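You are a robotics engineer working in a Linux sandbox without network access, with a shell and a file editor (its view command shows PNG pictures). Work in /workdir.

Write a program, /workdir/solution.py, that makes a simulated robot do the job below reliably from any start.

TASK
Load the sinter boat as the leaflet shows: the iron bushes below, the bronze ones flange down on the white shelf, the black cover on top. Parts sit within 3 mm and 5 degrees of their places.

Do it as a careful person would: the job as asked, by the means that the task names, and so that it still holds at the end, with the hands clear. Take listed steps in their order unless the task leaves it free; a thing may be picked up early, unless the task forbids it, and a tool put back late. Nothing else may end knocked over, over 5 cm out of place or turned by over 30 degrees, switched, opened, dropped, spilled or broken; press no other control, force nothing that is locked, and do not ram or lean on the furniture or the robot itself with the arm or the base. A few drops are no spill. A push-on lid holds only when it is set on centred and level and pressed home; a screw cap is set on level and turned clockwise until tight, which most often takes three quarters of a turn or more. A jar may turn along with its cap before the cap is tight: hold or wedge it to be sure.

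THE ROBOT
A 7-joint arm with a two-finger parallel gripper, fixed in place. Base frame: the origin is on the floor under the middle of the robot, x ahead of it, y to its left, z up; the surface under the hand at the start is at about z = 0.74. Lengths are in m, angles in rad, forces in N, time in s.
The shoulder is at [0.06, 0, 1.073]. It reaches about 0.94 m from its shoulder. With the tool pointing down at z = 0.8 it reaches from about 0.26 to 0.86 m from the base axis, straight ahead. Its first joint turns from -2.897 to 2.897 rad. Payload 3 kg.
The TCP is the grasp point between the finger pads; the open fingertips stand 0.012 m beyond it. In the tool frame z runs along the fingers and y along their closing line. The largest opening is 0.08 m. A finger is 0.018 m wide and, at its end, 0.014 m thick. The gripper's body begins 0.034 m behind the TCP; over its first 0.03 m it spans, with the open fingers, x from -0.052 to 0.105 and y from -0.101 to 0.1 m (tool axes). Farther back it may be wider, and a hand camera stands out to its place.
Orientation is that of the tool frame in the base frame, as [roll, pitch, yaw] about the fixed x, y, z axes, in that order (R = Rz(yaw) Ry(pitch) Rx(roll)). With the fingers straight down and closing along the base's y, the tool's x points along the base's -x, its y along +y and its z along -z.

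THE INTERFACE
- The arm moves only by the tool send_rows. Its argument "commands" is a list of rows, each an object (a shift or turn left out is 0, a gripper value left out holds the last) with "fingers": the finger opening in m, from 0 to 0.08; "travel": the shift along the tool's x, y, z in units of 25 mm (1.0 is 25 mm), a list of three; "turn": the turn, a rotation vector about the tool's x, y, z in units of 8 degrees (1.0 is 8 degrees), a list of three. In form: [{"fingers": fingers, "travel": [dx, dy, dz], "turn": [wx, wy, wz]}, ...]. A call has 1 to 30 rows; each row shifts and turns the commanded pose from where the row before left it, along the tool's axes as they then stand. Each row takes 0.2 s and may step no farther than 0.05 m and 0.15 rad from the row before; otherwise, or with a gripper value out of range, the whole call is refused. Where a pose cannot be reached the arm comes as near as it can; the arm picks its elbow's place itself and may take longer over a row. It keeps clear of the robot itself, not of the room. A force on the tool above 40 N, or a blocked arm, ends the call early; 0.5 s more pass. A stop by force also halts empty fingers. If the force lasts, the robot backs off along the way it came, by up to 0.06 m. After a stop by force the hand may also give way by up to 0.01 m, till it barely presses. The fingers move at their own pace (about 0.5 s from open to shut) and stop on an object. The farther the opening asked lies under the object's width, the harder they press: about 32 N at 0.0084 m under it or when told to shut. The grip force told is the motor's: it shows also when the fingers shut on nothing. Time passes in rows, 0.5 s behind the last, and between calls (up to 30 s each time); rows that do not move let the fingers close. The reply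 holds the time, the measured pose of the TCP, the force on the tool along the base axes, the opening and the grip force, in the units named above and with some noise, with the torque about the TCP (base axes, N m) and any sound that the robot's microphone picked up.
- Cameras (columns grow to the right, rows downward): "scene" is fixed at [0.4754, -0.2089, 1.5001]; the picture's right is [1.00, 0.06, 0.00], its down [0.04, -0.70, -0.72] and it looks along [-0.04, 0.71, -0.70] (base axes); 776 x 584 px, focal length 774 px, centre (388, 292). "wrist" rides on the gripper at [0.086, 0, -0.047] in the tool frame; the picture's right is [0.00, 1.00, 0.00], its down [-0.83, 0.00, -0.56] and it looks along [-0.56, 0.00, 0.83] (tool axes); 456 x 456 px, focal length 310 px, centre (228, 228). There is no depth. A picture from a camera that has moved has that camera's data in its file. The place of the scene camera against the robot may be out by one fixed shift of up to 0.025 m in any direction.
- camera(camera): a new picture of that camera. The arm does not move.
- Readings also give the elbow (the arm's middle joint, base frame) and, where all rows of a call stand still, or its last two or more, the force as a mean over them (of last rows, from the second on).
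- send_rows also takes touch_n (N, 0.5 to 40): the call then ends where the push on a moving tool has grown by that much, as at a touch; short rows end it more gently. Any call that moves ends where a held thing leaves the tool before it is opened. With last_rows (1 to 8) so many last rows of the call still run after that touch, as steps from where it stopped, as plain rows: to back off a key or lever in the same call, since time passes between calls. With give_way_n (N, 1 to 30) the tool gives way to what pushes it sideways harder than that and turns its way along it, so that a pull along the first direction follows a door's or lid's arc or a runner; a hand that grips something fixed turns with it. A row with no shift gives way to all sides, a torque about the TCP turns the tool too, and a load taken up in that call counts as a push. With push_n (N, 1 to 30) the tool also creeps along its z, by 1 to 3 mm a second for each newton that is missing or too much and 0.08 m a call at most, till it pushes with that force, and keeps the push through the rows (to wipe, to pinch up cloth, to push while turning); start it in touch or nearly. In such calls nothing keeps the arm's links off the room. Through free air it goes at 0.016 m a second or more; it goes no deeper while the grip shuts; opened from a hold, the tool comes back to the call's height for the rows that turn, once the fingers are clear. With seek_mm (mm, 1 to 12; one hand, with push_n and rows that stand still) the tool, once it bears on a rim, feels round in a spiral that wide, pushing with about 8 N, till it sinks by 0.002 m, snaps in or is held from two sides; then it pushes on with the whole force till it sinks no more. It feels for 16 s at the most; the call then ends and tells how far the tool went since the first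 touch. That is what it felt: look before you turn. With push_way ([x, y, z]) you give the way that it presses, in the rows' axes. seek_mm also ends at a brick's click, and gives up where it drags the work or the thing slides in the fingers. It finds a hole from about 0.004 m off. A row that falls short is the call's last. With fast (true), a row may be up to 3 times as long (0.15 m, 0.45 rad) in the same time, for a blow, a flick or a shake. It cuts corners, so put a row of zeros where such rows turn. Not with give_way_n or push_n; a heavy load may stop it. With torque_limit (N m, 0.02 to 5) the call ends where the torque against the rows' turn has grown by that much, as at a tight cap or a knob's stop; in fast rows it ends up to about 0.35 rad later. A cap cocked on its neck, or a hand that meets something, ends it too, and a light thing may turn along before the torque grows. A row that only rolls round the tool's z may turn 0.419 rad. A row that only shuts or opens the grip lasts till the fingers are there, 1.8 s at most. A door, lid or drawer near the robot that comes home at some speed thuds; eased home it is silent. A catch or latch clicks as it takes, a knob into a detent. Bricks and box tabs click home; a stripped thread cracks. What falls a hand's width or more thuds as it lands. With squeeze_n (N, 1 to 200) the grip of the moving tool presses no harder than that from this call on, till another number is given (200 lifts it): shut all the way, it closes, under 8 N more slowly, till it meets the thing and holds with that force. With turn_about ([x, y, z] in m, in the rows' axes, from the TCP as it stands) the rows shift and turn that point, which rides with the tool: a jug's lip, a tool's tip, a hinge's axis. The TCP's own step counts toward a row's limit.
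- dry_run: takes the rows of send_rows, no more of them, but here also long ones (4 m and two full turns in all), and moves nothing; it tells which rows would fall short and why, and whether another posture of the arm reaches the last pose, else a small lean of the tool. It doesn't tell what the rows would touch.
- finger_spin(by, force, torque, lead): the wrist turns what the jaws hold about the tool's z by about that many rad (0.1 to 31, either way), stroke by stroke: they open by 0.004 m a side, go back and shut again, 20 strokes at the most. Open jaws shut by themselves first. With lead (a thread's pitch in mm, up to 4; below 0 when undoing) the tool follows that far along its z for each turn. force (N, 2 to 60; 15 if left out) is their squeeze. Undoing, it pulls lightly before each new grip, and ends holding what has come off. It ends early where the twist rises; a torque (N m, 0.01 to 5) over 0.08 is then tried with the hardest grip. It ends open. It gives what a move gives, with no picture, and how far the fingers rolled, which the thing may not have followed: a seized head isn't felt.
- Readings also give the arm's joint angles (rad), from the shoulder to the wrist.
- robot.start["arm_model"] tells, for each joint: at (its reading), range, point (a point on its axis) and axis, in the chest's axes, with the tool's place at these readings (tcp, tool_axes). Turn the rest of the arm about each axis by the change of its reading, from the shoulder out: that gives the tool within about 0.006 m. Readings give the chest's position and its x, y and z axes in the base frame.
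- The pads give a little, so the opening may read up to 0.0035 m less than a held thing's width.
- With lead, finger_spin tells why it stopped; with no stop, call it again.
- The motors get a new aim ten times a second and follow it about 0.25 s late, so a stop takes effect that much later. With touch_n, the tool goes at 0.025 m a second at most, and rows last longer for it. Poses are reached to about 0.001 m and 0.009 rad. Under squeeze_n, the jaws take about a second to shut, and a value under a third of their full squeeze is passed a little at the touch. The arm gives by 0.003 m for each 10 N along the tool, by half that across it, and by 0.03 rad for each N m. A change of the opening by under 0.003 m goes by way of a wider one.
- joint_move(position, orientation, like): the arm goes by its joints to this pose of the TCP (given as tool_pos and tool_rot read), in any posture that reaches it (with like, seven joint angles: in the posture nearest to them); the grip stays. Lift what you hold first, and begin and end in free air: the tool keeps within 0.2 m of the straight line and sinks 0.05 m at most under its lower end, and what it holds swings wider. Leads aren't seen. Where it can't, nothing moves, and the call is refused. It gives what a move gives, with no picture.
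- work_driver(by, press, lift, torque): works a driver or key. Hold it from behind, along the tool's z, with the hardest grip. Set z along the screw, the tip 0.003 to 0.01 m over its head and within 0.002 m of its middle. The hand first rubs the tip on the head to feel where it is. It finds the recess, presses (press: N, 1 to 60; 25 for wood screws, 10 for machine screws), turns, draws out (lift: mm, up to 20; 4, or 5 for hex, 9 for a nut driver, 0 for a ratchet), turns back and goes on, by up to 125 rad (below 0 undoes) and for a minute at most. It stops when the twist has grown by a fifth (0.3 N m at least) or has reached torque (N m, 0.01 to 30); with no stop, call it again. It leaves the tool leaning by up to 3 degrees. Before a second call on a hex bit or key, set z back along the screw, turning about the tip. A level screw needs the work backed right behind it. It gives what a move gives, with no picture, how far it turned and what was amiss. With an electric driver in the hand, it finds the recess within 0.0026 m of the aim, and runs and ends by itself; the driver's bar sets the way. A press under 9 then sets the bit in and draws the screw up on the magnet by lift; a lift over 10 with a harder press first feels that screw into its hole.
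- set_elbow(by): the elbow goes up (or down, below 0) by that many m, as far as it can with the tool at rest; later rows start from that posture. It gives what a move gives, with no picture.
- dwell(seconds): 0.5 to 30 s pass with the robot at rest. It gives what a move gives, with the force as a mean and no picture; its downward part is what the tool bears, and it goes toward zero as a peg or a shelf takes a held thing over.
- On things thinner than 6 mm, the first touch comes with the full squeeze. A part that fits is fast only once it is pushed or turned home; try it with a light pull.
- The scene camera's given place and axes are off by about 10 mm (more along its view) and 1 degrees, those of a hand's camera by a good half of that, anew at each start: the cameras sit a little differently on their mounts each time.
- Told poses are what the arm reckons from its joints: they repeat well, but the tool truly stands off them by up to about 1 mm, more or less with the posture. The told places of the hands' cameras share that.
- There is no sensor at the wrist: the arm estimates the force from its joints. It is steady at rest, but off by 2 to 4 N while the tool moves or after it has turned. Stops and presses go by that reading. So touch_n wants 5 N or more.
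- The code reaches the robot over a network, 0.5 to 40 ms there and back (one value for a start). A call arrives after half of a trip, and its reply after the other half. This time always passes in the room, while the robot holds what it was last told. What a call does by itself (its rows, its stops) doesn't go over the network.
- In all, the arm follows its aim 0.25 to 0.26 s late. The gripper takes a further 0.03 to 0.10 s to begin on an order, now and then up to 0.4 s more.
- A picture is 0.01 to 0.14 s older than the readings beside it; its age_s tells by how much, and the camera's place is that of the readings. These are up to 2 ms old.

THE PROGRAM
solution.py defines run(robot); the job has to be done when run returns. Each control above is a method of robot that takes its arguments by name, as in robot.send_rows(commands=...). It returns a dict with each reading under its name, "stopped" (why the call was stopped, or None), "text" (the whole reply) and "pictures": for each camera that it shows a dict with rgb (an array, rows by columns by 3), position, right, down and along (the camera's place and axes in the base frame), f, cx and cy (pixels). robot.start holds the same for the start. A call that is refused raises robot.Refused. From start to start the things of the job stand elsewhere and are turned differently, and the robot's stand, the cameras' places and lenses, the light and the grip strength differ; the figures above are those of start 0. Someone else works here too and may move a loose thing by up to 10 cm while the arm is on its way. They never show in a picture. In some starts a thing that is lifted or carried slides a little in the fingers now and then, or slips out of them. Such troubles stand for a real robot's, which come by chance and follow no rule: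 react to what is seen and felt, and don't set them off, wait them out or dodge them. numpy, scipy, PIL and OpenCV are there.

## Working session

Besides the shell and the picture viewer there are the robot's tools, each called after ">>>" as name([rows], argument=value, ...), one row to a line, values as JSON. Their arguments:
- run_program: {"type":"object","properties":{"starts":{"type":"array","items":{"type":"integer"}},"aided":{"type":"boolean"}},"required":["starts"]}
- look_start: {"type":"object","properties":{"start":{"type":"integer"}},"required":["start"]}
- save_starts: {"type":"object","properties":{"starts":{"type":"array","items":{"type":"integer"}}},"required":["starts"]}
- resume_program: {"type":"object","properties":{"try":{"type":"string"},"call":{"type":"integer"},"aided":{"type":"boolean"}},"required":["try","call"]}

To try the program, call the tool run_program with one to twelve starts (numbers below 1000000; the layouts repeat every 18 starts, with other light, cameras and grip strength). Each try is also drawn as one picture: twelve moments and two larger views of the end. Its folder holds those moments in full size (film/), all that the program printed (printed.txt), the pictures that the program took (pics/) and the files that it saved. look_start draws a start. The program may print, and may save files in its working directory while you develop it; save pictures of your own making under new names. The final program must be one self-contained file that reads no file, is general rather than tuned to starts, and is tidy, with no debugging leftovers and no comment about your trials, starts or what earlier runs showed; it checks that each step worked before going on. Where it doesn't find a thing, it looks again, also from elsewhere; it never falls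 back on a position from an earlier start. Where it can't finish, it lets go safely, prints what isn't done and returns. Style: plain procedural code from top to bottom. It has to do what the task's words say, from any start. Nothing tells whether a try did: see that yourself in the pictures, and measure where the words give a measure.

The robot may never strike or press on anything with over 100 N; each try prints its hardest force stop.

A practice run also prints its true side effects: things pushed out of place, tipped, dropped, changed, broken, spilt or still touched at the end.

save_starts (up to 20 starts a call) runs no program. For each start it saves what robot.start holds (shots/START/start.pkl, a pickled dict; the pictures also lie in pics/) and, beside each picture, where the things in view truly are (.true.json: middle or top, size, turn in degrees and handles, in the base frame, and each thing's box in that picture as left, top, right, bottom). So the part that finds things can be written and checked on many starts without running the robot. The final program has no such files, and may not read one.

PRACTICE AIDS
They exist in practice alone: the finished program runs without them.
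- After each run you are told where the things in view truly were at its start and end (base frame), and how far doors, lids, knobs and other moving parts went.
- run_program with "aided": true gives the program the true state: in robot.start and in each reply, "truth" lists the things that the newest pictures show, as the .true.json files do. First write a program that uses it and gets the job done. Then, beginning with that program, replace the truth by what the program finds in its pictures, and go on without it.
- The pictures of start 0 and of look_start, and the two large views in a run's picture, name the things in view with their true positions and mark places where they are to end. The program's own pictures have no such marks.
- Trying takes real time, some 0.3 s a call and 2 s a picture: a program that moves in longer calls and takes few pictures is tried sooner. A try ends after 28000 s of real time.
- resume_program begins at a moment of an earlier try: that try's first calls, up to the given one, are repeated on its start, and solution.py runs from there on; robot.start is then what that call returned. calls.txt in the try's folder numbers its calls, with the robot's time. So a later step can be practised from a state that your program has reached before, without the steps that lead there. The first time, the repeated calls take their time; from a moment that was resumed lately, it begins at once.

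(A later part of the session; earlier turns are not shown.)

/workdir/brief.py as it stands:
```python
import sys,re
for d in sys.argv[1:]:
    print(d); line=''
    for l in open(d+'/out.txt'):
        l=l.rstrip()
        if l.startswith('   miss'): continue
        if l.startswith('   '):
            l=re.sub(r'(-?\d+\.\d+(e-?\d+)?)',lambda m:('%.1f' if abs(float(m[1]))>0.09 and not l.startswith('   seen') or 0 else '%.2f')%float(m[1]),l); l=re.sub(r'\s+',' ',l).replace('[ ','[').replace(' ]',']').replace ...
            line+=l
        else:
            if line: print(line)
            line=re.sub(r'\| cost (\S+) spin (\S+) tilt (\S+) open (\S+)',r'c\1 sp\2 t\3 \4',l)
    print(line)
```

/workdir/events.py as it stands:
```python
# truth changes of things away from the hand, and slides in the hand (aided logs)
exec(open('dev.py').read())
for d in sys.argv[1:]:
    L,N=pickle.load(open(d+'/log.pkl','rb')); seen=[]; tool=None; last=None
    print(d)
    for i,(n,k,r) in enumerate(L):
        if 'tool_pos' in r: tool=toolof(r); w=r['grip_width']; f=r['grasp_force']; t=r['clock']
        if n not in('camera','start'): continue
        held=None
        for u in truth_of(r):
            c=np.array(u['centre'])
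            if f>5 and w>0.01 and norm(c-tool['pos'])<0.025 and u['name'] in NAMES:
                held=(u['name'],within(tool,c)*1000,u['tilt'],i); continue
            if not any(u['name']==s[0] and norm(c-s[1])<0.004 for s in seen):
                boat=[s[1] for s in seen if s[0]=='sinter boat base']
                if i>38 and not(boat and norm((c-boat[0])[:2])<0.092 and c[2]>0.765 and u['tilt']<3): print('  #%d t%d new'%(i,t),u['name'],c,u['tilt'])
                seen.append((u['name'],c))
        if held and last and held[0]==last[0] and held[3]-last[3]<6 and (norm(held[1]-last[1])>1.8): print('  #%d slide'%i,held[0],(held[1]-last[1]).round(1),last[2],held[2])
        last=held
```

>>> run_program(starts=[0,2,3,8,11,13], aided=true)

```text
start 0: the program ran to its end; ended at 458 s after 266 calls; force stops 0; side effects: none; picture: runs/014_start0/film.png
truly, at the start (base frame, m): long iron bush middle [0.301, 0.507, 0.754], turned 37.0 degrees; flanged bronze bush middle [0.245, 0.765, 0.757], turned -21.0 degrees; long iron bush middle [0.136, 0.719, 0.754], turned -171.0 degrees; flanged bronze bush middle [0.32, 0.807, 0.757], turned -138.0 degrees; long iron bush middle [0.042, 0.746, 0.754], turned -136.0 degrees; flanged bronze bush middle [0.228, 0.832, 0.757], turned 62.0 degrees; ceramic prop middle [0.439, 0.681, 0.77], turned 100.0 degrees; ceramic prop middle [0.638, 0.206, 0.77], turned -131.0 degrees; ceramic prop middle [0.777, 0.225, 0.77], turned -113.0 degrees; ceramic prop middle [0.365, 0.456, 0.77], turned 94.0 degrees; ceramic shelf middle [0.569, 0.616, 0.75], turned -19.0 degrees; graphite cover middle [0.687, 0.376, 0.758], turned -48.0 degrees; sinter boat base middle [0.449, 0.541, 0.76], turned -45.0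 degrees
truly, at the end (base frame, m): long iron bush middle [0.417, 0.574, 0.774], turned 17.0 degrees; flanged bronze bush middle [0.451, 0.54, 0.823], turned -53.0 degrees; long iron bush middle [0.482, 0.509, 0.774], turned 150.0 degrees; flanged bronze bush middle [0.417, 0.573, 0.823], turned -75.0 degrees; long iron bush middle [0.45, 0.541, 0.774], turned 86.0 degrees; flanged bronze bush middle [0.483, 0.507, 0.823], turned 119.0 degrees; ceramic prop middle [0.512, 0.479, 0.79], turned 55.0 degrees; ceramic prop middle [0.388, 0.603, 0.842], turned -105.0 degrees; ceramic prop middle [0.512, 0.479, 0.842], turned -85.0 degrees; ceramic prop middle [0.388, 0.603, 0.79], turned 83.0 degrees; ceramic shelf middle [0.45, 0.54, 0.814], turned -45.0 degrees; graphite cover middle [0.45, 0.542, 0.86], turned -45.0 degrees; sinter boat base middle [0.449, 0.541, 0.76], turned -45.0 degrees; bush carrier tray middle [0.288, 0.756, 0.743], turned 41.0 degrees; leaflet middle [0.674, 0.766, 0.873], turned -45.0 degrees; plate rest middle [0.653, 0.345, 0.747], turned -48.0 degrees
TROUBLE slid 48
Done []
clock 458 real 410 cpu 63 calls 267

start 2: the program ran to its end; ended at 675 s after 369 calls; force stops 0; side effects: none; picture: runs/014_start2/film.png
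truly, at the start (base frame, m): long iron bush middle [0.237, 0.747, 0.76], turned -70.0 degrees; flanged bronze bush middle [0.461, 0.54, 0.751], turned -5.0 degrees; long iron bush middle [0.527, 0.611, 0.754], turned -114.0 degrees; flanged bronze bush middle [0.282, 0.711, 0.757], turned -2.0 degrees; long iron bush middle [0.371, 0.328, 0.754], turned 34.0 degrees; flanged bronze bush middle [0.645, 0.562, 0.751], turned -76.0 degrees; ceramic prop middle [0.601, 0.271, 0.77], turned 67.0 degrees; ceramic prop middle [0.815, 0.127, 0.77], turned -111.0 degrees; ceramic prop middle [0.643, 0.297, 0.77], turned 56.0 degrees; ceramic prop middle [0.451, 0.335, 0.77], turned 114.0 degrees; ceramic shelf middle [0.73, 0.062, 0.75], turned 126.0 degrees; graphite cover middle [0.838, 0.338, 0.758], turned -50.0 degrees; sinter boat base middle [0.555, 0.435, 0.76], turned -45.0 degrees; bush carrier tray middle [0.343, 0.689, 0.743], turned 29.0 degrees
truly, at the end (base frame, m): long iron bush middle [0.588, 0.403, 0.774], turned -102.0 degrees; flanged bronze bush middle [0.524, 0.468, 0.823], turned 17.0 degrees; long iron bush middle [0.521, 0.467, 0.774], turned -120.0 degrees; flanged bronze bush middle [0.556, 0.436, 0.823], turned -29.0 degrees; long iron bush middle [0.555, 0.435, 0.774], turned 31.0 degrees; flanged bronze bush middle [0.589, 0.403, 0.823], turned -15.0 degrees; ceramic prop middle [0.493, 0.498, 0.842], turned 85.0 degrees; ceramic prop middle [0.618, 0.373, 0.842], turned -76.0 degrees; ceramic prop middle [0.618, 0.373, 0.79], turned 119.0 degrees; ceramic shelf middle [0.556, 0.436, 0.814], turned 135.0 degrees; graphite cover middle [0.838, 0.338, 0.758], turned -50.0 degrees; plate rest middle [0.803, 0.309, 0.747], turned -50.0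 degrees; leaflet middle [0.775, 0.647, 0.873], turned -43.0 degrees; sinter boat base middle [0.555, 0.435, 0.76], turned -45.0 degrees
TROUBLE 239 no way to take the cover
TROUBLE 254 no way to take the cover
TROUBLE 268 no way to take the cover
TROUBLE 282 no way to take the cover
TROUBLE 296 no way to take the cover
TROUBLE 310 no way to take the cover
TROUBLE 325 no way to take the cover
TROUBLE 340 no way to take the cover
TROUBLE 354 no way to take the cover
TROUBLE 369 no way to take the cover
Not done: ['cover']
clock 675 real 527 cpu 91 calls 370

start 3: the program ran to its end; ended at 392 s after 179 calls; force stops 0; side effects: none; picture: runs/014_start3/film.png
truly, at the start (base frame, m): long iron bush middle [0.821, 0.131, 0.754], turned -15.0 degrees; flanged bronze bush middle [0.777, 0.269, 0.756], turned -18.0 degrees; long iron bush middle [0.67, 0.451, 0.76], turned 66.0 degrees; flanged bronze bush middle [0.503, 0.154, 0.751], turned 161.0 degrees; long iron bush middle [0.83, 0.303, 0.754], turned -157.0 degrees; flanged bronze bush middle [0.712, 0.504, 0.754], turned 32.0 degrees; ceramic prop middle [0.774, -0.056, 0.77], turned -162.0 degrees; ceramic prop middle [0.554, -0.228, 0.77], turned -120.0 degrees; ceramic prop middle [0.463, -0.038, 0.77], turned 35.0 degrees; ceramic prop middle [0.658, -0.366, 0.77], turned 42.0 degrees; ceramic shelf middle [0.705, -0.227, 0.764], turned -72.0 degrees; graphite cover middle [0.791, -0.2, 0.758], turned -72.0 degrees; sinter boat base middle [0.65, 0.065, 0.76], turned -90.0 degrees
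truly, at the end (base frame, m): long iron bush middle [0.651, 0.064, 0.774], turned 66.0 degrees; flanged bronze bush middle [0.777, 0.269, 0.756], turned -18.0 degrees; long iron bush middle [0.65, 0.11, 0.774], turned 30.0 degrees; flanged bronze bush middle [0.503, 0.154, 0.751], turned 161.0 degrees; long iron bush middle [0.884, 0.366, 0.754], turned -158.0 degrees; flanged bronze bush middle [0.712, 0.504, 0.754], turned 32.0 degrees; ceramic prop middle [0.554, -0.228, 0.77], turned -120.0 degrees; ceramic prop middle [0.463, -0.038, 0.77], turned 35.0 degrees; ceramic shelf middle [0.705, -0.227, 0.764], turned -72.0 degrees; graphite cover middle [0.791, -0.2, 0.758], turned -72.0 degrees; bush carrier tray middle [0.692, 0.37, 0.743], turned -3.0 degrees; bronze powder tin middle [1.01, 0.51, 0.785], turned -81.0 degrees; leaflet middle [0.971, 0.092, 0.873], turned -89.0 degrees; sinter boat base middle [0.65, 0.065, 0.76], turned -90.0 degrees
TROUBLE 74 the iron is not where it was
TROUBLE 85 no way to take the iron
TROUBLE 97 no way to take the iron
TROUBLE 109 no way to take the iron
TROUBLE 121 no way to take the iron
TROUBLE 133 no way to take the iron
TROUBLE 145 no way to take the iron
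TROUBLE 157 no way to take the iron
TROUBLE 168 no way to take the iron
TROUBLE 179 no way to take the iron
Not done: ['iron', 'prop', 'prop', 'shelf', 'bronze', 'bronze', 'bronze', 'prop', 'prop', 'cover']
clock 392 real 292 cpu 53 calls 180

start 8: the program ran to its end; ended at 846 s after 419 calls; force stops 0; side effects: none; picture: runs/014_start8/film.png
truly, at the start (base frame, m): long iron bush middle [0.597, 0.102, 0.754], turned -31.0 degrees; flanged bronze bush middle [0.467, 0.043, 0.751], turned -78.0 degrees; long iron bush middle [0.618, 0.34, 0.76], turned 91.0 degrees; flanged bronze bush middle [0.795, 0.116, 0.751], turned -33.0 degrees; long iron bush middle [0.79, -0.034, 0.754], turned -40.0 degrees; flanged bronze bush middle [0.713, 0.273, 0.755], turned 64.0 degrees; ceramic prop middle [0.744, 0.102, 0.77], turned -13.0 degrees; ceramic prop middle [0.791, -0.468, 0.77], turned 101.0 degrees; ceramic prop middle [0.652, -0.411, 0.77], turned 44.0 degrees; ceramic prop middle [0.436, -0.359, 0.77], turned 9.0 degrees; ceramic shelf middle [0.721, -0.33, 0.764], turned -92.0 degrees; graphite cover middle [0.811, -0.332, 0.758], turned -92.0 degrees; bush carrier tray middle [0.618, 0.25, 0.743], turned -6.0 degrees
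truly, at the end (base frame, m): long iron bush middle [0.651, 0.011, 0.774], turned -108.0 degrees; flanged bronze bush middle [0.652, -0.035, 0.823], turned -84.0 degrees; long iron bush middle [0.651, -0.081, 0.774], turned 29.0 degrees; flanged bronze bush middle [0.651, 0.011, 0.823], turned 46.0 degrees; long iron bush middle [0.651, -0.035, 0.774], turned 9.0 degrees; flanged bronze bush middle [0.652, -0.08, 0.823], turned -23.0 degrees; ceramic prop middle [0.65, 0.053, 0.842], turned -7.0 degrees; ceramic prop middle [0.652, -0.123, 0.842], turned -34.0 degrees; ceramic prop middle [0.65, 0.053, 0.79], turned 94.0 degrees; ceramic prop middle [0.651, -0.123, 0.79], turned 52.0 degrees; ceramic shelf middle [0.651, -0.034, 0.814], turned -90.0 degrees; graphite cover middle [0.652, -0.035, 0.86], turned -89.0 degrees; sinter boat base middle [0.651, -0.035, 0.76], turned -90.0 degrees; leaflet middle [0.969, -0.035, 0.873], turned -90.0 degrees; bush carrier tray middle [0.618, 0.25, 0.743], turned -6.0 degrees; plate rest middle [0.76, -0.331, 0.747], turned -92.0 degrees
TROUBLE 47 a move stopped: stopped in row 8: the held thing left the tool; the commanded pose is now the measured one
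TROUBLE 76 the iron is not where it was
TROUBLE 88 the iron is not where it was
TROUBLE 100 the iron is not where it was
TROUBLE 112 the iron is not where it was
TROUBLE 271 a move stopped: stopped in row 7: the held thing left the tool; the commanded pose is now the measured one
TROUBLE 371 the prop does not go over its peg
Done []
clock 846 real 753 cpu 222 calls 420

start 11: the program ran to its end; ended at 1206 s after 707 calls; force stops 0; side effects: none; picture: runs/014_start11/film.png
truly, at the start (base frame, m): long iron bush middle [0.746, 0.055, 0.754], turned -164.0 degrees; flanged bronze bush middle [0.746, -0.205, 0.751], turned 7.0 degrees; long iron bush middle [0.643, 0.044, 0.76], turned -54.0 degrees; flanged bronze bush middle [0.819, 0.148, 0.751], turned 146.0 degrees; long iron bush middle [0.663, -0.054, 0.76], turned -130.0 degrees; flanged bronze bush middle [0.507, -0.128, 0.751], turned -87.0 degrees; ceramic prop middle [0.725, -0.379, 0.77], turned 21.0 degrees; ceramic prop middle [0.444, -0.233, 0.77], turned -176.0 degrees; ceramic prop middle [0.697, -0.321, 0.77], turned 106.0 degrees; ceramic prop middle [0.449, -0.377, 0.77], turned -165.0 degrees; ceramic shelf middle [0.523, -0.63, 0.758], turned 144.0 degrees; graphite cover middle [0.612, -0.508, 0.758], turned -66.0 degrees; sinter boat base middle [0.6, -0.235, 0.76], turned -90.0 degrees; plate rest middle [0.571, -0.526, 0.747], turned -66.0 degrees
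truly, at the end (base frame, m): ceramic prop middle [0.647, -0.324, 0.771], turned -88.0 degrees; ceramic prop middle [0.642, -0.148, 0.771], turned 91.0 degrees; ceramic prop middle [0.744, -0.148, 0.751], turned -91.0 degrees; ceramic shelf middle [0.71, -0.235, 0.76], turned -88.0 degrees; graphite cover middle [0.598, -0.239, 0.792], turned 91.0 degrees; bush carrier tray middle [0.635, 0.045, 0.743], turned 0.0 degrees; sieve lid middle [0.645, 0.495, 0.756], turned -90.0 degrees; thumb nut middle [0.725, 0.51, 0.749], turned 0.0 degrees; iron powder tin middle [0.95, 0.315, 0.785], turned -96.0 degrees; bronze powder tin middle [0.96, 0.21, 0.785], turned -81.0 degrees
TROUBLE 70 a move stopped: stopped in row 8: the held thing left the tool; the commanded pose is now the measured one
TROUBLE 158 the fingers did not shut on the shelf
TROUBLE slid 280
TROUBLE slid 298
TROUBLE 316 a move stopped: stopped in row 20: the held thing left the tool; the commanded pose is now the measured one
TROUBLE 346 the cover does not sit at its place
TROUBLE 407 no bronze was found
TROUBLE 467 no bronze was found
TROUBLE 527 no bronze was found
TROUBLE 587 no bronze was found
TROUBLE 647 no bronze was found
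TROUBLE 707 no bronze was found
Not done: ['bronze', 'bronze', 'bronze', 'prop', 'prop', 'cover']
clock 1206 real 835 cpu 148 calls 708

start 13: the program ran to its end; ended at 653 s after 364 calls; force stops 0; side effects: none; picture: runs/014_start13/film.png
truly, at the start (base frame, m): long iron bush middle [0.82, -0.042, 0.754], turned -137.0 degrees; flanged bronze bush middle [0.675, 0.335, 0.757], turned 86.0 degrees; long iron bush middle [0.473, 0.117, 0.754], turned -158.0 degrees; flanged bronze bush middle [0.85, 0.406, 0.751], turned 46.0 degrees; long iron bush middle [0.8, 0.077, 0.754], turned -131.0 degrees; flanged bronze bush middle [0.503, 0.176, 0.751], turned -106.0 degrees; ceramic prop middle [0.528, 0.017, 0.77], turned 112.0 degrees; ceramic prop middle [0.55, -0.197, 0.77], turned -5.0 degrees; ceramic prop middle [0.605, -0.212, 0.77], turned -62.0 degrees; ceramic prop middle [0.478, 0.011, 0.77], turned 142.0 degrees; ceramic shelf middle [0.561, -0.38, 0.75], turned 123.0 degrees; graphite cover middle [0.797, -0.216, 0.758], turned -90.0 degrees; sinter boat base middle [0.65, 0.015, 0.76], turned -90.0 degrees
truly, at the end (base frame, m): ceramic prop middle [0.65, -0.072, 0.79], turned 47.0 degrees; ceramic prop middle [0.651, -0.072, 0.842], turned -41.0 degrees; ceramic prop middle [0.65, 0.104, 0.842], turned 140.0 degrees; ceramic shelf middle [0.65, 0.015, 0.814], turned 90.0 degrees; graphite cover middle [0.651, 0.015, 0.86], turned -90.0 degrees; sinter boat base middle [0.65, 0.016, 0.76], turned -90.0 degrees; plate rest middle [0.751, -0.216, 0.747], turned -90.0 degrees; leaflet middle [0.963, 0.016, 0.873], turned -92.0 degrees; bush carrier tray middle [0.699, 0.312, 0.743], turned -3.0 degrees
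TROUBLE 77 the fingers did not shut on the iron
TROUBLE 162 a move stopped: stopped in row 10: the held thing left the tool; the commanded pose is now the measured one
TROUBLE 190 the bronze is not where it was
TROUBLE 218 the bronze is not where it was
TROUBLE 256 the bronze is not where it was
Done []
clock 653 real 511 cpu 89 calls 365
```

```bash
cd /workdir; python3 events.py runs/014* | grep -v "tin\|nut\|pan\|lid \["; python3 brief.py runs/014_start11 | cut -c1-200 | sed -n '2,32p'
```

```text
runs/014_start0
  #54 t135 new long iron bush [0.407 0.324 0.754] 0
runs/014_start11
  #162 t305 new ceramic shelf [ 0.518 -0.644  0.75 ] 0
  #280 slide graphite cover [0.7 0.3 3.8] 0 0
  #286 t522 new graphite cover [ 0.345 -0.445  0.744] 0
  #298 slide graphite cover [ 1.1 -0.7  5.1] 0 0
  #320 t591 new graphite cover [ 0.473 -0.36   0.755] 6
  #340 t631 new flanged bronze bush [ 0.716 -0.189  0.754] 129
  #340 t631 new flanged bronze bush [ 0.719 -0.281  0.754] 127
  #340 t631 new flanged bronze bush [ 0.718 -0.235  0.754] 129
  #340 t631 new ceramic prop [ 0.74  -0.323  0.751] 90
  #340 t631 new ceramic prop [ 0.647 -0.324  0.771] 91
  #340 t631 new ceramic prop [ 0.642 -0.148  0.771] 91
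  #340 t631 new ceramic prop [ 0.744 -0.148  0.751] 90
  #340 t631 new ceramic shelf [ 0.71  -0.235  0.76 ] 129
runs/014_start13
  #81 t166 new long iron bush [0.811 0.01  0.754] 0
  #208 slide flanged bronze bush [-0.8 -0.1  2.2] 0 0
runs/014_start2
runs/014_start3
  #74 t157 new long iron bush [0.87  0.35  0.754] 0
  #78 t163 new long iron bush [0.884 0.366 0.754] 0
runs/014_start8
  #51 t123 new long iron bush [0.647 0.356 0.758] 90
  #186 t465 new long iron bush [ 0.65  -0.082  0.774] 180
  #275 t609 new flanged bronze bush [0.803 0.107 0.751] 0
  #379 t782 new ceramic prop [ 0.567 -0.277  0.77 ] 0
  #411 t834 new plate rest [ 0.76  -0.331  0.747] 0
#38 t70 found le0.85 sh0.74 co0.83 tr0.87 re0.80 pr0.83 pr0.77 pr0.72 pr0.70 br0.75 br0.69 br0.51 ir0.72 ir0.65 ir0.63 mount [-0.4 -4.7 -2.4]
#46 t116 iron (0.747 0.056 0.740) lean 0 s0.76 c0.0 sp1.6 t0 39/23.2 slip [0.07 -0.3 0.1] peg [0.06 -0.04 0.] seat [0.6 0.07 13.2] seat [-1.0 1.2 13.2] seat [-1.8 -1.6 -0.4] seen [1.04 -1.09 0] 0.75
#69 t147 iron (0.643 0.045 0.745) lean 0 s0.69 c0.0 sp1.6 t0 39/23.5 #70 send_rows 14 {} 149.7 [0.6, -0.02, 0.8] [0.5, -1.8, 0.7] 0 stopped in row 8: the held thing left the tool; the commanded pose i
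TROUBLE 70 a move stopped: stopped in row 8: the held thing left the tool; the commanded pose is now the measured one
#86 t180 iron (0.664 -0.053 0.745) lean 0 s0.71 c0.0 sp1.6 t0 39/23.5 slip [0.03 -0.04 0.07] peg [0.2 -1.0 0.] seat [-0.1 0.02 -0.6] seen [0.64 0.39 0] 0.73
#102 t203 iron (0.643 0.045 0.745) lean 0 s0.67 c0.0 sp1.6 t0 39/23.5 slip [0.1 -0.5 0.1] peg [0.3 -0.8 0.] seat [0.2 0.03 -0.9] seen [0.28 0.57 0] 0.77
#118 t230 prop (0.697 -0.321 0.740) lean 0 s0.78 c0.0 sp1.6 t0 37/21.2 slip [0.02 0.05 0.06] peg [0.7 -0.7 0.] seat [0.4 0.1 7.] seat [-0.9 1.2 -0.] seen [-0.90 -0.35 -0.] 0.79
#137 t257 prop (0.445 -0.233 0.740) lean 0 s0.79 c0.0 sp1.6 t0 37/20.9 slip [0.05 -0.4 0.07] peg [0.4 -0.8 0.] seat [0.4 0.3 -0.1] seen [0.35 0.81 -0.] 0.77
TROUBLE 158 the fingers did not shut on the shelf
#178 t339 shelf (0.519 -0.643 0.740) lean 0 s0.75 c1.2 sp0.3 t-8 69/53.6 slip [0.07 0.01 0.2] peg [0.3 -0.6 0.] seat [0.5 -0.2 0.05] free [-0.01 -0.07 0.06] 0.2 seen [-0.21 0.86 0.01] 0.74
#194 t367 bronze (0.507 -0.128 0.740) lean 0 s0.69 c0.1 sp0.5 t0 35/18.8 slip [0.08 0.07 0.05] peg [-0.05 0.4 0.] seat [0.3 0.5 -0.2] seen [-0.46 0.44 -0] 0.76
#210 t394 bronze (0.747 -0.205 0.740) lean 0 s0.74 c0.1 sp0.8 t0 35/18.8 slip [0.09 0.2 0.5] peg [0.05 0.3 0.] seat [-0.3 -0.06 -0] seen [0.18 0.20 -0] 0.78
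#226 t419 bronze (0.819 0.149 0.740) lean 0 s0.79 c0.1 sp1.6 t0 35/18.8 slip [0.01 -0.2 0.1] peg [0.3 0.5 0.] seat [0.8 -0.5 -0.2] seen [-0.21 0.64 -0] 0.67
#242 t444 prop (0.450 -0.377 0.740) lean 0 s0.79 c0.0 sp1.6 t0 37/20.9 slip [0.3 0.9 2.6] peg [0.3 -0.7 0.] seat [-0.2 0.07 -0] seen [0.40 0.22 -0] 0.79
#258 t470 prop (0.726 -0.379 0.740) lean 0 s0.77 c0.1 sp2.1 t0 37/21.2 slip [0.04 0.07 0.04] peg [1.0 -0.1 0.] seat [0.01 -0.3 0.3] seen [0.04 0.68 -0] 0.73
#278 t499 cover (0.614 -0.506 0.753) lean 0 s0.85 c0.5 sp2.7 t0 69/53.6 slip [3.5 2.4 0.2]
TROUBLE slid 280
#296 t539 cover (0.346 -0.444 0.740) lean 0 s0.86 c0.5 sp3.1 t0 69/53.6 slip [3.3 3.1 1.6]
TROUBLE slid 298
#315 t582 cover (0.344 -0.442 0.740) lean 0 s0.86 c0.5 sp0.0 t0 69/53.6 #316 send_rows 30 {} 587.1 [0.5, -0.4, 0.9] [3.7, 2.3, -2.7] 0 stopped in row 20: the held thing left the tool; the commanded po
TROUBLE 316 a move stopped: stopped in row 20: the held thing left the tool; the commanded pose is now the measured one
#338 t626 cover (0.474 -0.359 0.751) lean 6 s0.85 c0.3 sp0.9 t0 69/53.6 slip [0.01 0.3 0.3] peg [0.5 -0.09 0.] seat [0.3 -0.5 -3.6] free [1.4 1.2 -1.8] 7.3 seen [2.69 2.56 -0.] 0.15
TROUBLE 346 the cover does not sit at its place
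TROUBLE 407 no bronze was found
TROUBLE 467 no bronze was found
TROUBLE 527 no bronze was found
TROUBLE 587 no bronze was found
TROUBLE 647 no bronze was found
TROUBLE 707 no bronze was found
Not done: ['bronze', 'bronze', 'bronze', 'prop', 'prop', 'cover']
clock 1206 real 835 cpu 148 calls 708
```

View /workdir/runs/014_start11/film.png

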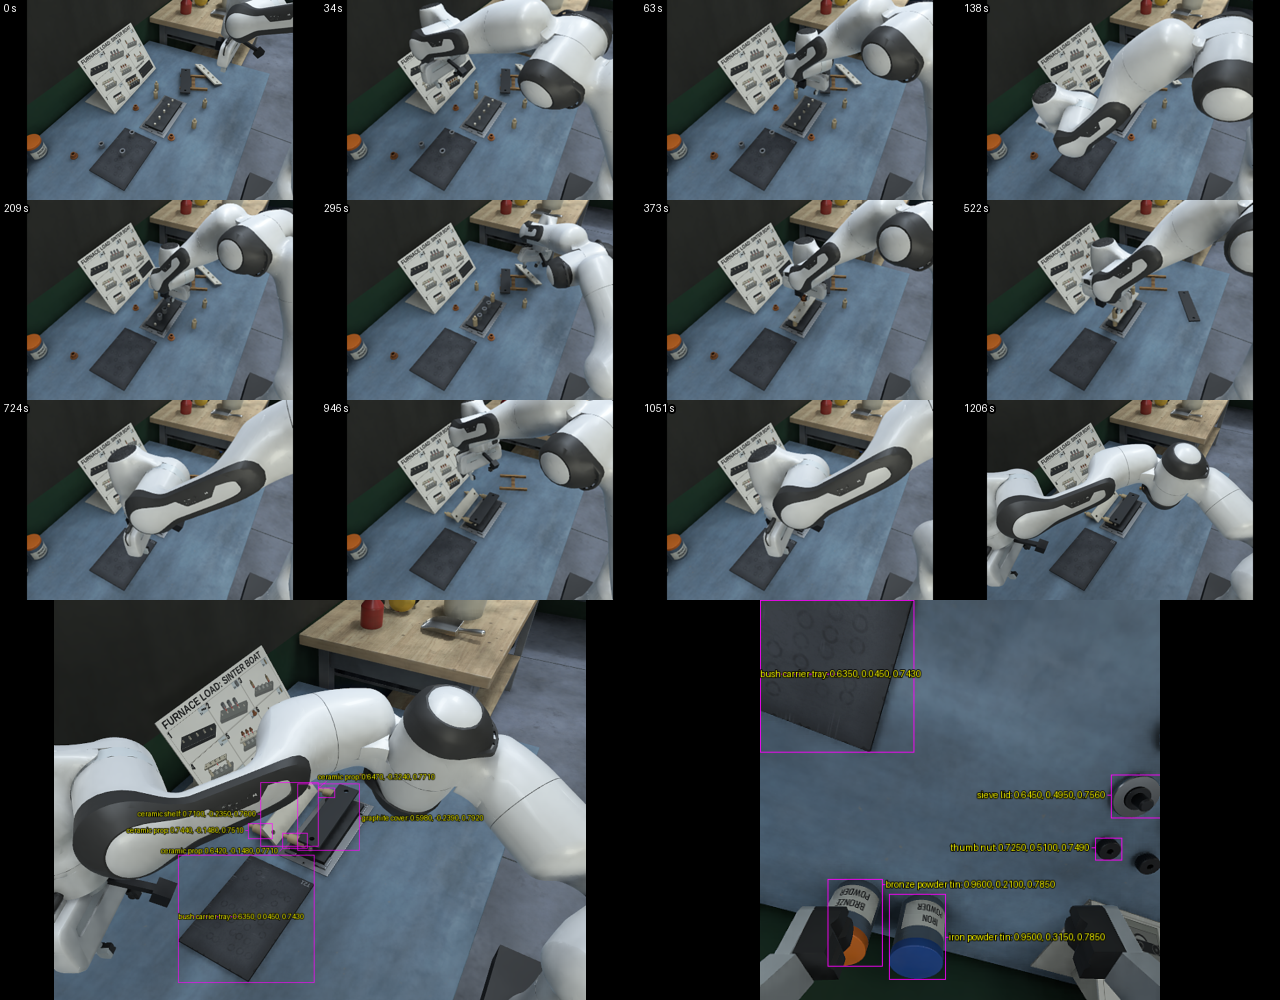

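```bash
cd /workdir && ls && wc -l src/*.py && cat build.sh && cat src/a_head.py src/b_shapes.py src/c_geom.py
```

```text
__pycache__
brief.py
build.sh
dev.py
devwrap.py
events.py
mkresume.py
p_seek.py
par.sh
pics
probe.py
runs
shots
solution.py
src
start0
t1.py
t10.py
t11.py
t12.py
t13.py
t14.py
t2.py
t3.py
t4.py
t5.py
t6.py
t7.py
t8.py
t9.py
v
   13 src/a_head.py
   49 src/b_shapes.py
  137 src/c_geom.py
  235 src/d_fit.py
  273 src/e_find.py
  155 src/f_arm.py
  249 src/g_plan.py
  163 src/h_look.py
  269 src/i_job.py
 1543 total
#!/bin/bash
# usage: build.sh final | dev | probe file
cd /workdir
case $1 in
 final) cat src/[a-z]_*.py > solution.py;;
 dev) cat src/[a-z]_*.py devwrap.py > solution.py;;
 probe) cat src/[a-z]_*.py $2 devwrap.py > solution.py;;
esac
python3 -m py_compile solution.py
"""Load the sinter boat: iron bushes, props, shelf, bronze bushes, props, cover.

Every thing is a dict with its kind, the middle of its foot (pos) and its axes (rot).
Things are found by colour in the hand camera's pictures and measured by fitting the
edges of their known shapes. Grasps are chosen with a model of the hand and the arm.
"""
import functools

import cv2
import numpy as np
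from scipy.optimize import least_squares
from scipy.spatial.transform import Rotation

# ---------------------------------------------------------------- shapes (m)

TABLE = 0.74
UP = np.array([0.0, 0.0, 1.0])
PITCH = 0.046
END = 0.088
BASE_TOP = 0.016
PLATE = 0.008
SHOULDER = 0.044
SHELF_TOP = BASE_TOP + SHOULDER + PLATE

# rods: x, y, bottom, top, radius;  blocks: x, y, bottom, top, half length, half width;
# rings (mouths of holes): x, y, z, radius, and the way they face along z.
# Rods and blocks end where their chamfers begin, for that is where their edges show.
SHAPES = {
    "iron": {
        "rods": [(0, 0, 0.0008, 0.0272, 0.012)],
        "rings": [(0, 0, 0.0272, 0.006, 1), (0, 0, 0.0008, 0.006, -1)]},
    "bronze": {
        "rods": [(0, 0, 0, 0.004, 0.016), (0, 0, 0.004, 0.0212, 0.010)],
        "rings": [(0, 0, 0.0212, 0.006, 1), (0, 0, 0.0008, 0.006, -1)]},
    "prop": {
        "rods": [(0, 0, 0, 0.0435, 0.011), (0, 0, 0.0435, 0.059, 0.005)],
        "rings": [(0, 0, 0, 0.006, -1)]},
    "shelf": {
        "blocks": [(0, 0, 0, PLATE, 0.105, 0.027)],
        "rods": [(x, 0, PLATE, 0.0185, 0.0053) for x in (-PITCH, 0, PITCH)],
        "rings": [(x, 0, PLATE, 0.0057, 1) for x in (-END, END)]},
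    "cover": {
        "blocks": [(0, 0, 0, PLATE, 0.105, 0.027)],
        "rings": [(x, 0, PLATE, 0.0057, 1) for x in (-END, END)]},
    "boat": {
        "blocks": [(0, 0, 0, 0.0154, 0.105, 0.045)],
        "rods": [(x, 0, 0.0154, 0.0301, 0.0054) for x in (-PITCH, 0, PITCH)]
        + [(x, 0, 0.0154, 0.0242, 0.005) for x in (-END, END)]},
    "fixture": {"blocks": [(0, 0, 0, 0.004, 0.125, 0.065)]
                + [(x, y, 0.004, 0.012, 0.019, 0.014) for x in (-0.095, 0.095) for y in (-0.04, 0.04)]},
    "tray": {"blocks": [(0, 0, 0, 0.006, 0.085, 0.1225)]},
    "rest": {"blocks": [(x, 0, 0, 0.014, 0.006, 0.075) for x in (-0.055, 0.055)]
             + [(0, 0, 0, 0.005, 0.049, 0.01)]},
    "leaflet": {"blocks": [(0, 0.15, -0.06, 0, 0.21, 0.15)]},
}
LEAFLET_SLOPE = np.radians(62)
ROUND = ("iron", "bronze", "prop")
FLAT = ("shelf", "cover")
COUNT = {"shelf": 1, "cover": 1, "tray": 1, "rest": 1, "prop": 4, "bronze": 3, "iron": 3}
# height of each part's middle over its foot
MIDDLE = {"iron": 0.014, "bronze": 0.009, "prop": 0.025, "shelf": 0.004, "cover": 0.004}

# ---------------------------------------------------------------- geometry


def turn(vector):
    """Rotation matrix of a rotation vector."""
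    return cv2.Rodrigues(np.array(vector, float))[0]


def about_z(angle):
    return turn([0, 0, angle])


def turn_between(a, b):
    """Rotation vector, in base axes, that takes orientation a to orientation b."""
    return Rotation.from_matrix(b @ a.T).as_rotvec()


def norm(v):
    v = np.asarray(v)
    return np.sqrt(np.einsum("...i,...i", v, v))


def unit(v):
    return v / np.maximum(norm(v), 1e-12)[..., None]


def wrap(angle):
    return (angle + np.pi) % (2 * np.pi) - np.pi


def heading(v):
    return np.arctan2(v[1], v[0])


def axes_along(z):
    """Axes whose z lies along the given direction."""
    z = unit(np.array(z, float))
    x = unit(np.cross([0, 1, 0] if abs(z[1]) < 0.9 else [1, 0, 0], z))
    return np.column_stack([x, np.cross(z, x), z])


def thing(kind, pos, rot=None):
    return {"kind": kind, "pos": np.array(pos, float),
            "rot": np.eye(3) if rot is None else np.array(rot, float)}


def pose(pos, rot):
    return {"pos": np.array(pos, float), "rot": np.array(rot, float)}


def shifted(body, by):
    return dict(body, pos=body["pos"] + by)


def at(body, local):
    """Points given in a body's axes, in the base frame."""
    return body["pos"] + np.asarray(local, float) @ body["rot"].T


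def within(body, points):
    """Points given in the base frame, in a body's axes."""
    return (np.asarray(points, float) - body["pos"]) @ body["rot"]


def lean(body):
    return np.arccos(np.clip(body["rot"][2, 2], -1, 1))


def middle(body):
    return at(body, [0, 0, MIDDLE[body["kind"]]])


def solids(kind, which):
    return SHAPES[kind].get(which, [])


def crosses_box(start, way, low, high):
    """Which of the segments from start to start + way pass through the box."""
    way = np.where(np.abs(way) < 1e-9, 1e-9, way)
    a, b = (low - start) / way, (high - start) / way
    return np.maximum(np.minimum(a, b).max(-1), 0) < np.minimum(np.maximum(a, b).min(-1), 1)


def hidden_by(body, points, eye, skin):
    """Which points the body, shrunk by skin, hides from the eye."""
    start = within(body, points)
    way = within(body, eye) - start
    hidden = np.zeros(len(points), bool)
    for x, y, z0, z1, hx, hy in solids(body["kind"], "blocks"):
        hidden |= crosses_box(start, way, np.array([x - hx, y - hy, z0]) + skin,
                              np.array([x + hx, y + hy, z1]) - skin)
    rise = np.where(np.abs(way[:, 2]) < 1e-9, 1e-9, way[:, 2])
    for x, y, z0, z1, radius in solids(body["kind"], "rods"):
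        a, b = (z0 + skin - start[:, 2]) / rise, (z1 - skin - start[:, 2]) / rise
        first, last = np.maximum(np.minimum(a, b), 0), np.minimum(np.maximum(a, b), 1)
        flat, along = start[:, :2] - [x, y], way[:, :2]
        nearest = -(flat * along).sum(1) / np.maximum((along * along).sum(1), 1e-12)
        nearest = np.minimum(np.maximum(nearest, first), last)
        hidden |= (first < last) & (norm(flat + nearest[:, None] * along) < radius - skin)
    return hidden


def outside(excess):
    """Signed distance to a box, from how far a point lies beyond each pair of its faces."""
    return norm(np.maximum(excess, 0)) + np.minimum(excess.max(-1), 0)


def gap(body, points, pegs=True):
    """Signed distance of each point to the body, with or without its pegs."""
    local = within(body, points)
    gaps = [outside(np.abs(local - [x, y, (z0 + z1) / 2]) - [hx, hy, (z1 - z0) / 2])
            for x, y, z0, z1, hx, hy in solids(body["kind"], "blocks")]
    gaps += [outside(np.stack([norm(local[..., :2] - [x, y]) - radius,
                               np.abs(local[..., 2] - (z0 + z1) / 2) - (z1 - z0) / 2], -1))
             for x, y, z0, z1, radius in solids(body["kind"], "rods") if pegs or radius > 0.006]
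    return np.min(gaps, 0)


@functools.lru_cache(maxsize=64)
def hand_boxes(opening):
    """The hand as boxes (low corner, high corner) in tool axes; the fingers come first."""
    h = opening / 2
    boxes = []
    for inner, outer, half, z0, z1 in ((h, h + 0.015, 0.0095, -0.009, 0.012),
                                       (h + 0.006, h + 0.021, 0.011, -0.018, -0.009),
                                       (h + 0.010, h + 0.027, 0.012, -0.034, -0.018)):
        boxes.append([(-half, inner, z0), (half, outer, z1)])
        boxes.append([(-half, -outer, z0), (half, -inner, z1)])
    boxes += [[(-0.021, -0.102, -0.060), (0.021, 0.102, -0.034)],
              [(-0.031, -0.104, -0.110), (0.031, 0.104, -0.060)],
              [(-0.053, -0.019, -0.086), (-0.028, 0.019, -0.044)],
              [(0.074, -0.016, -0.088), (0.112, 0.016, -0.050)],
              [(0.028, -0.008, -0.102), (0.080, 0.008, -0.070)],
              [(-0.046, -0.090, -0.160), (0.046, 0.090, -0.110)],
              [(-0.070, -0.070, -0.300), (0.070, 0.070, -0.160)]]
    return np.array(boxes)
```

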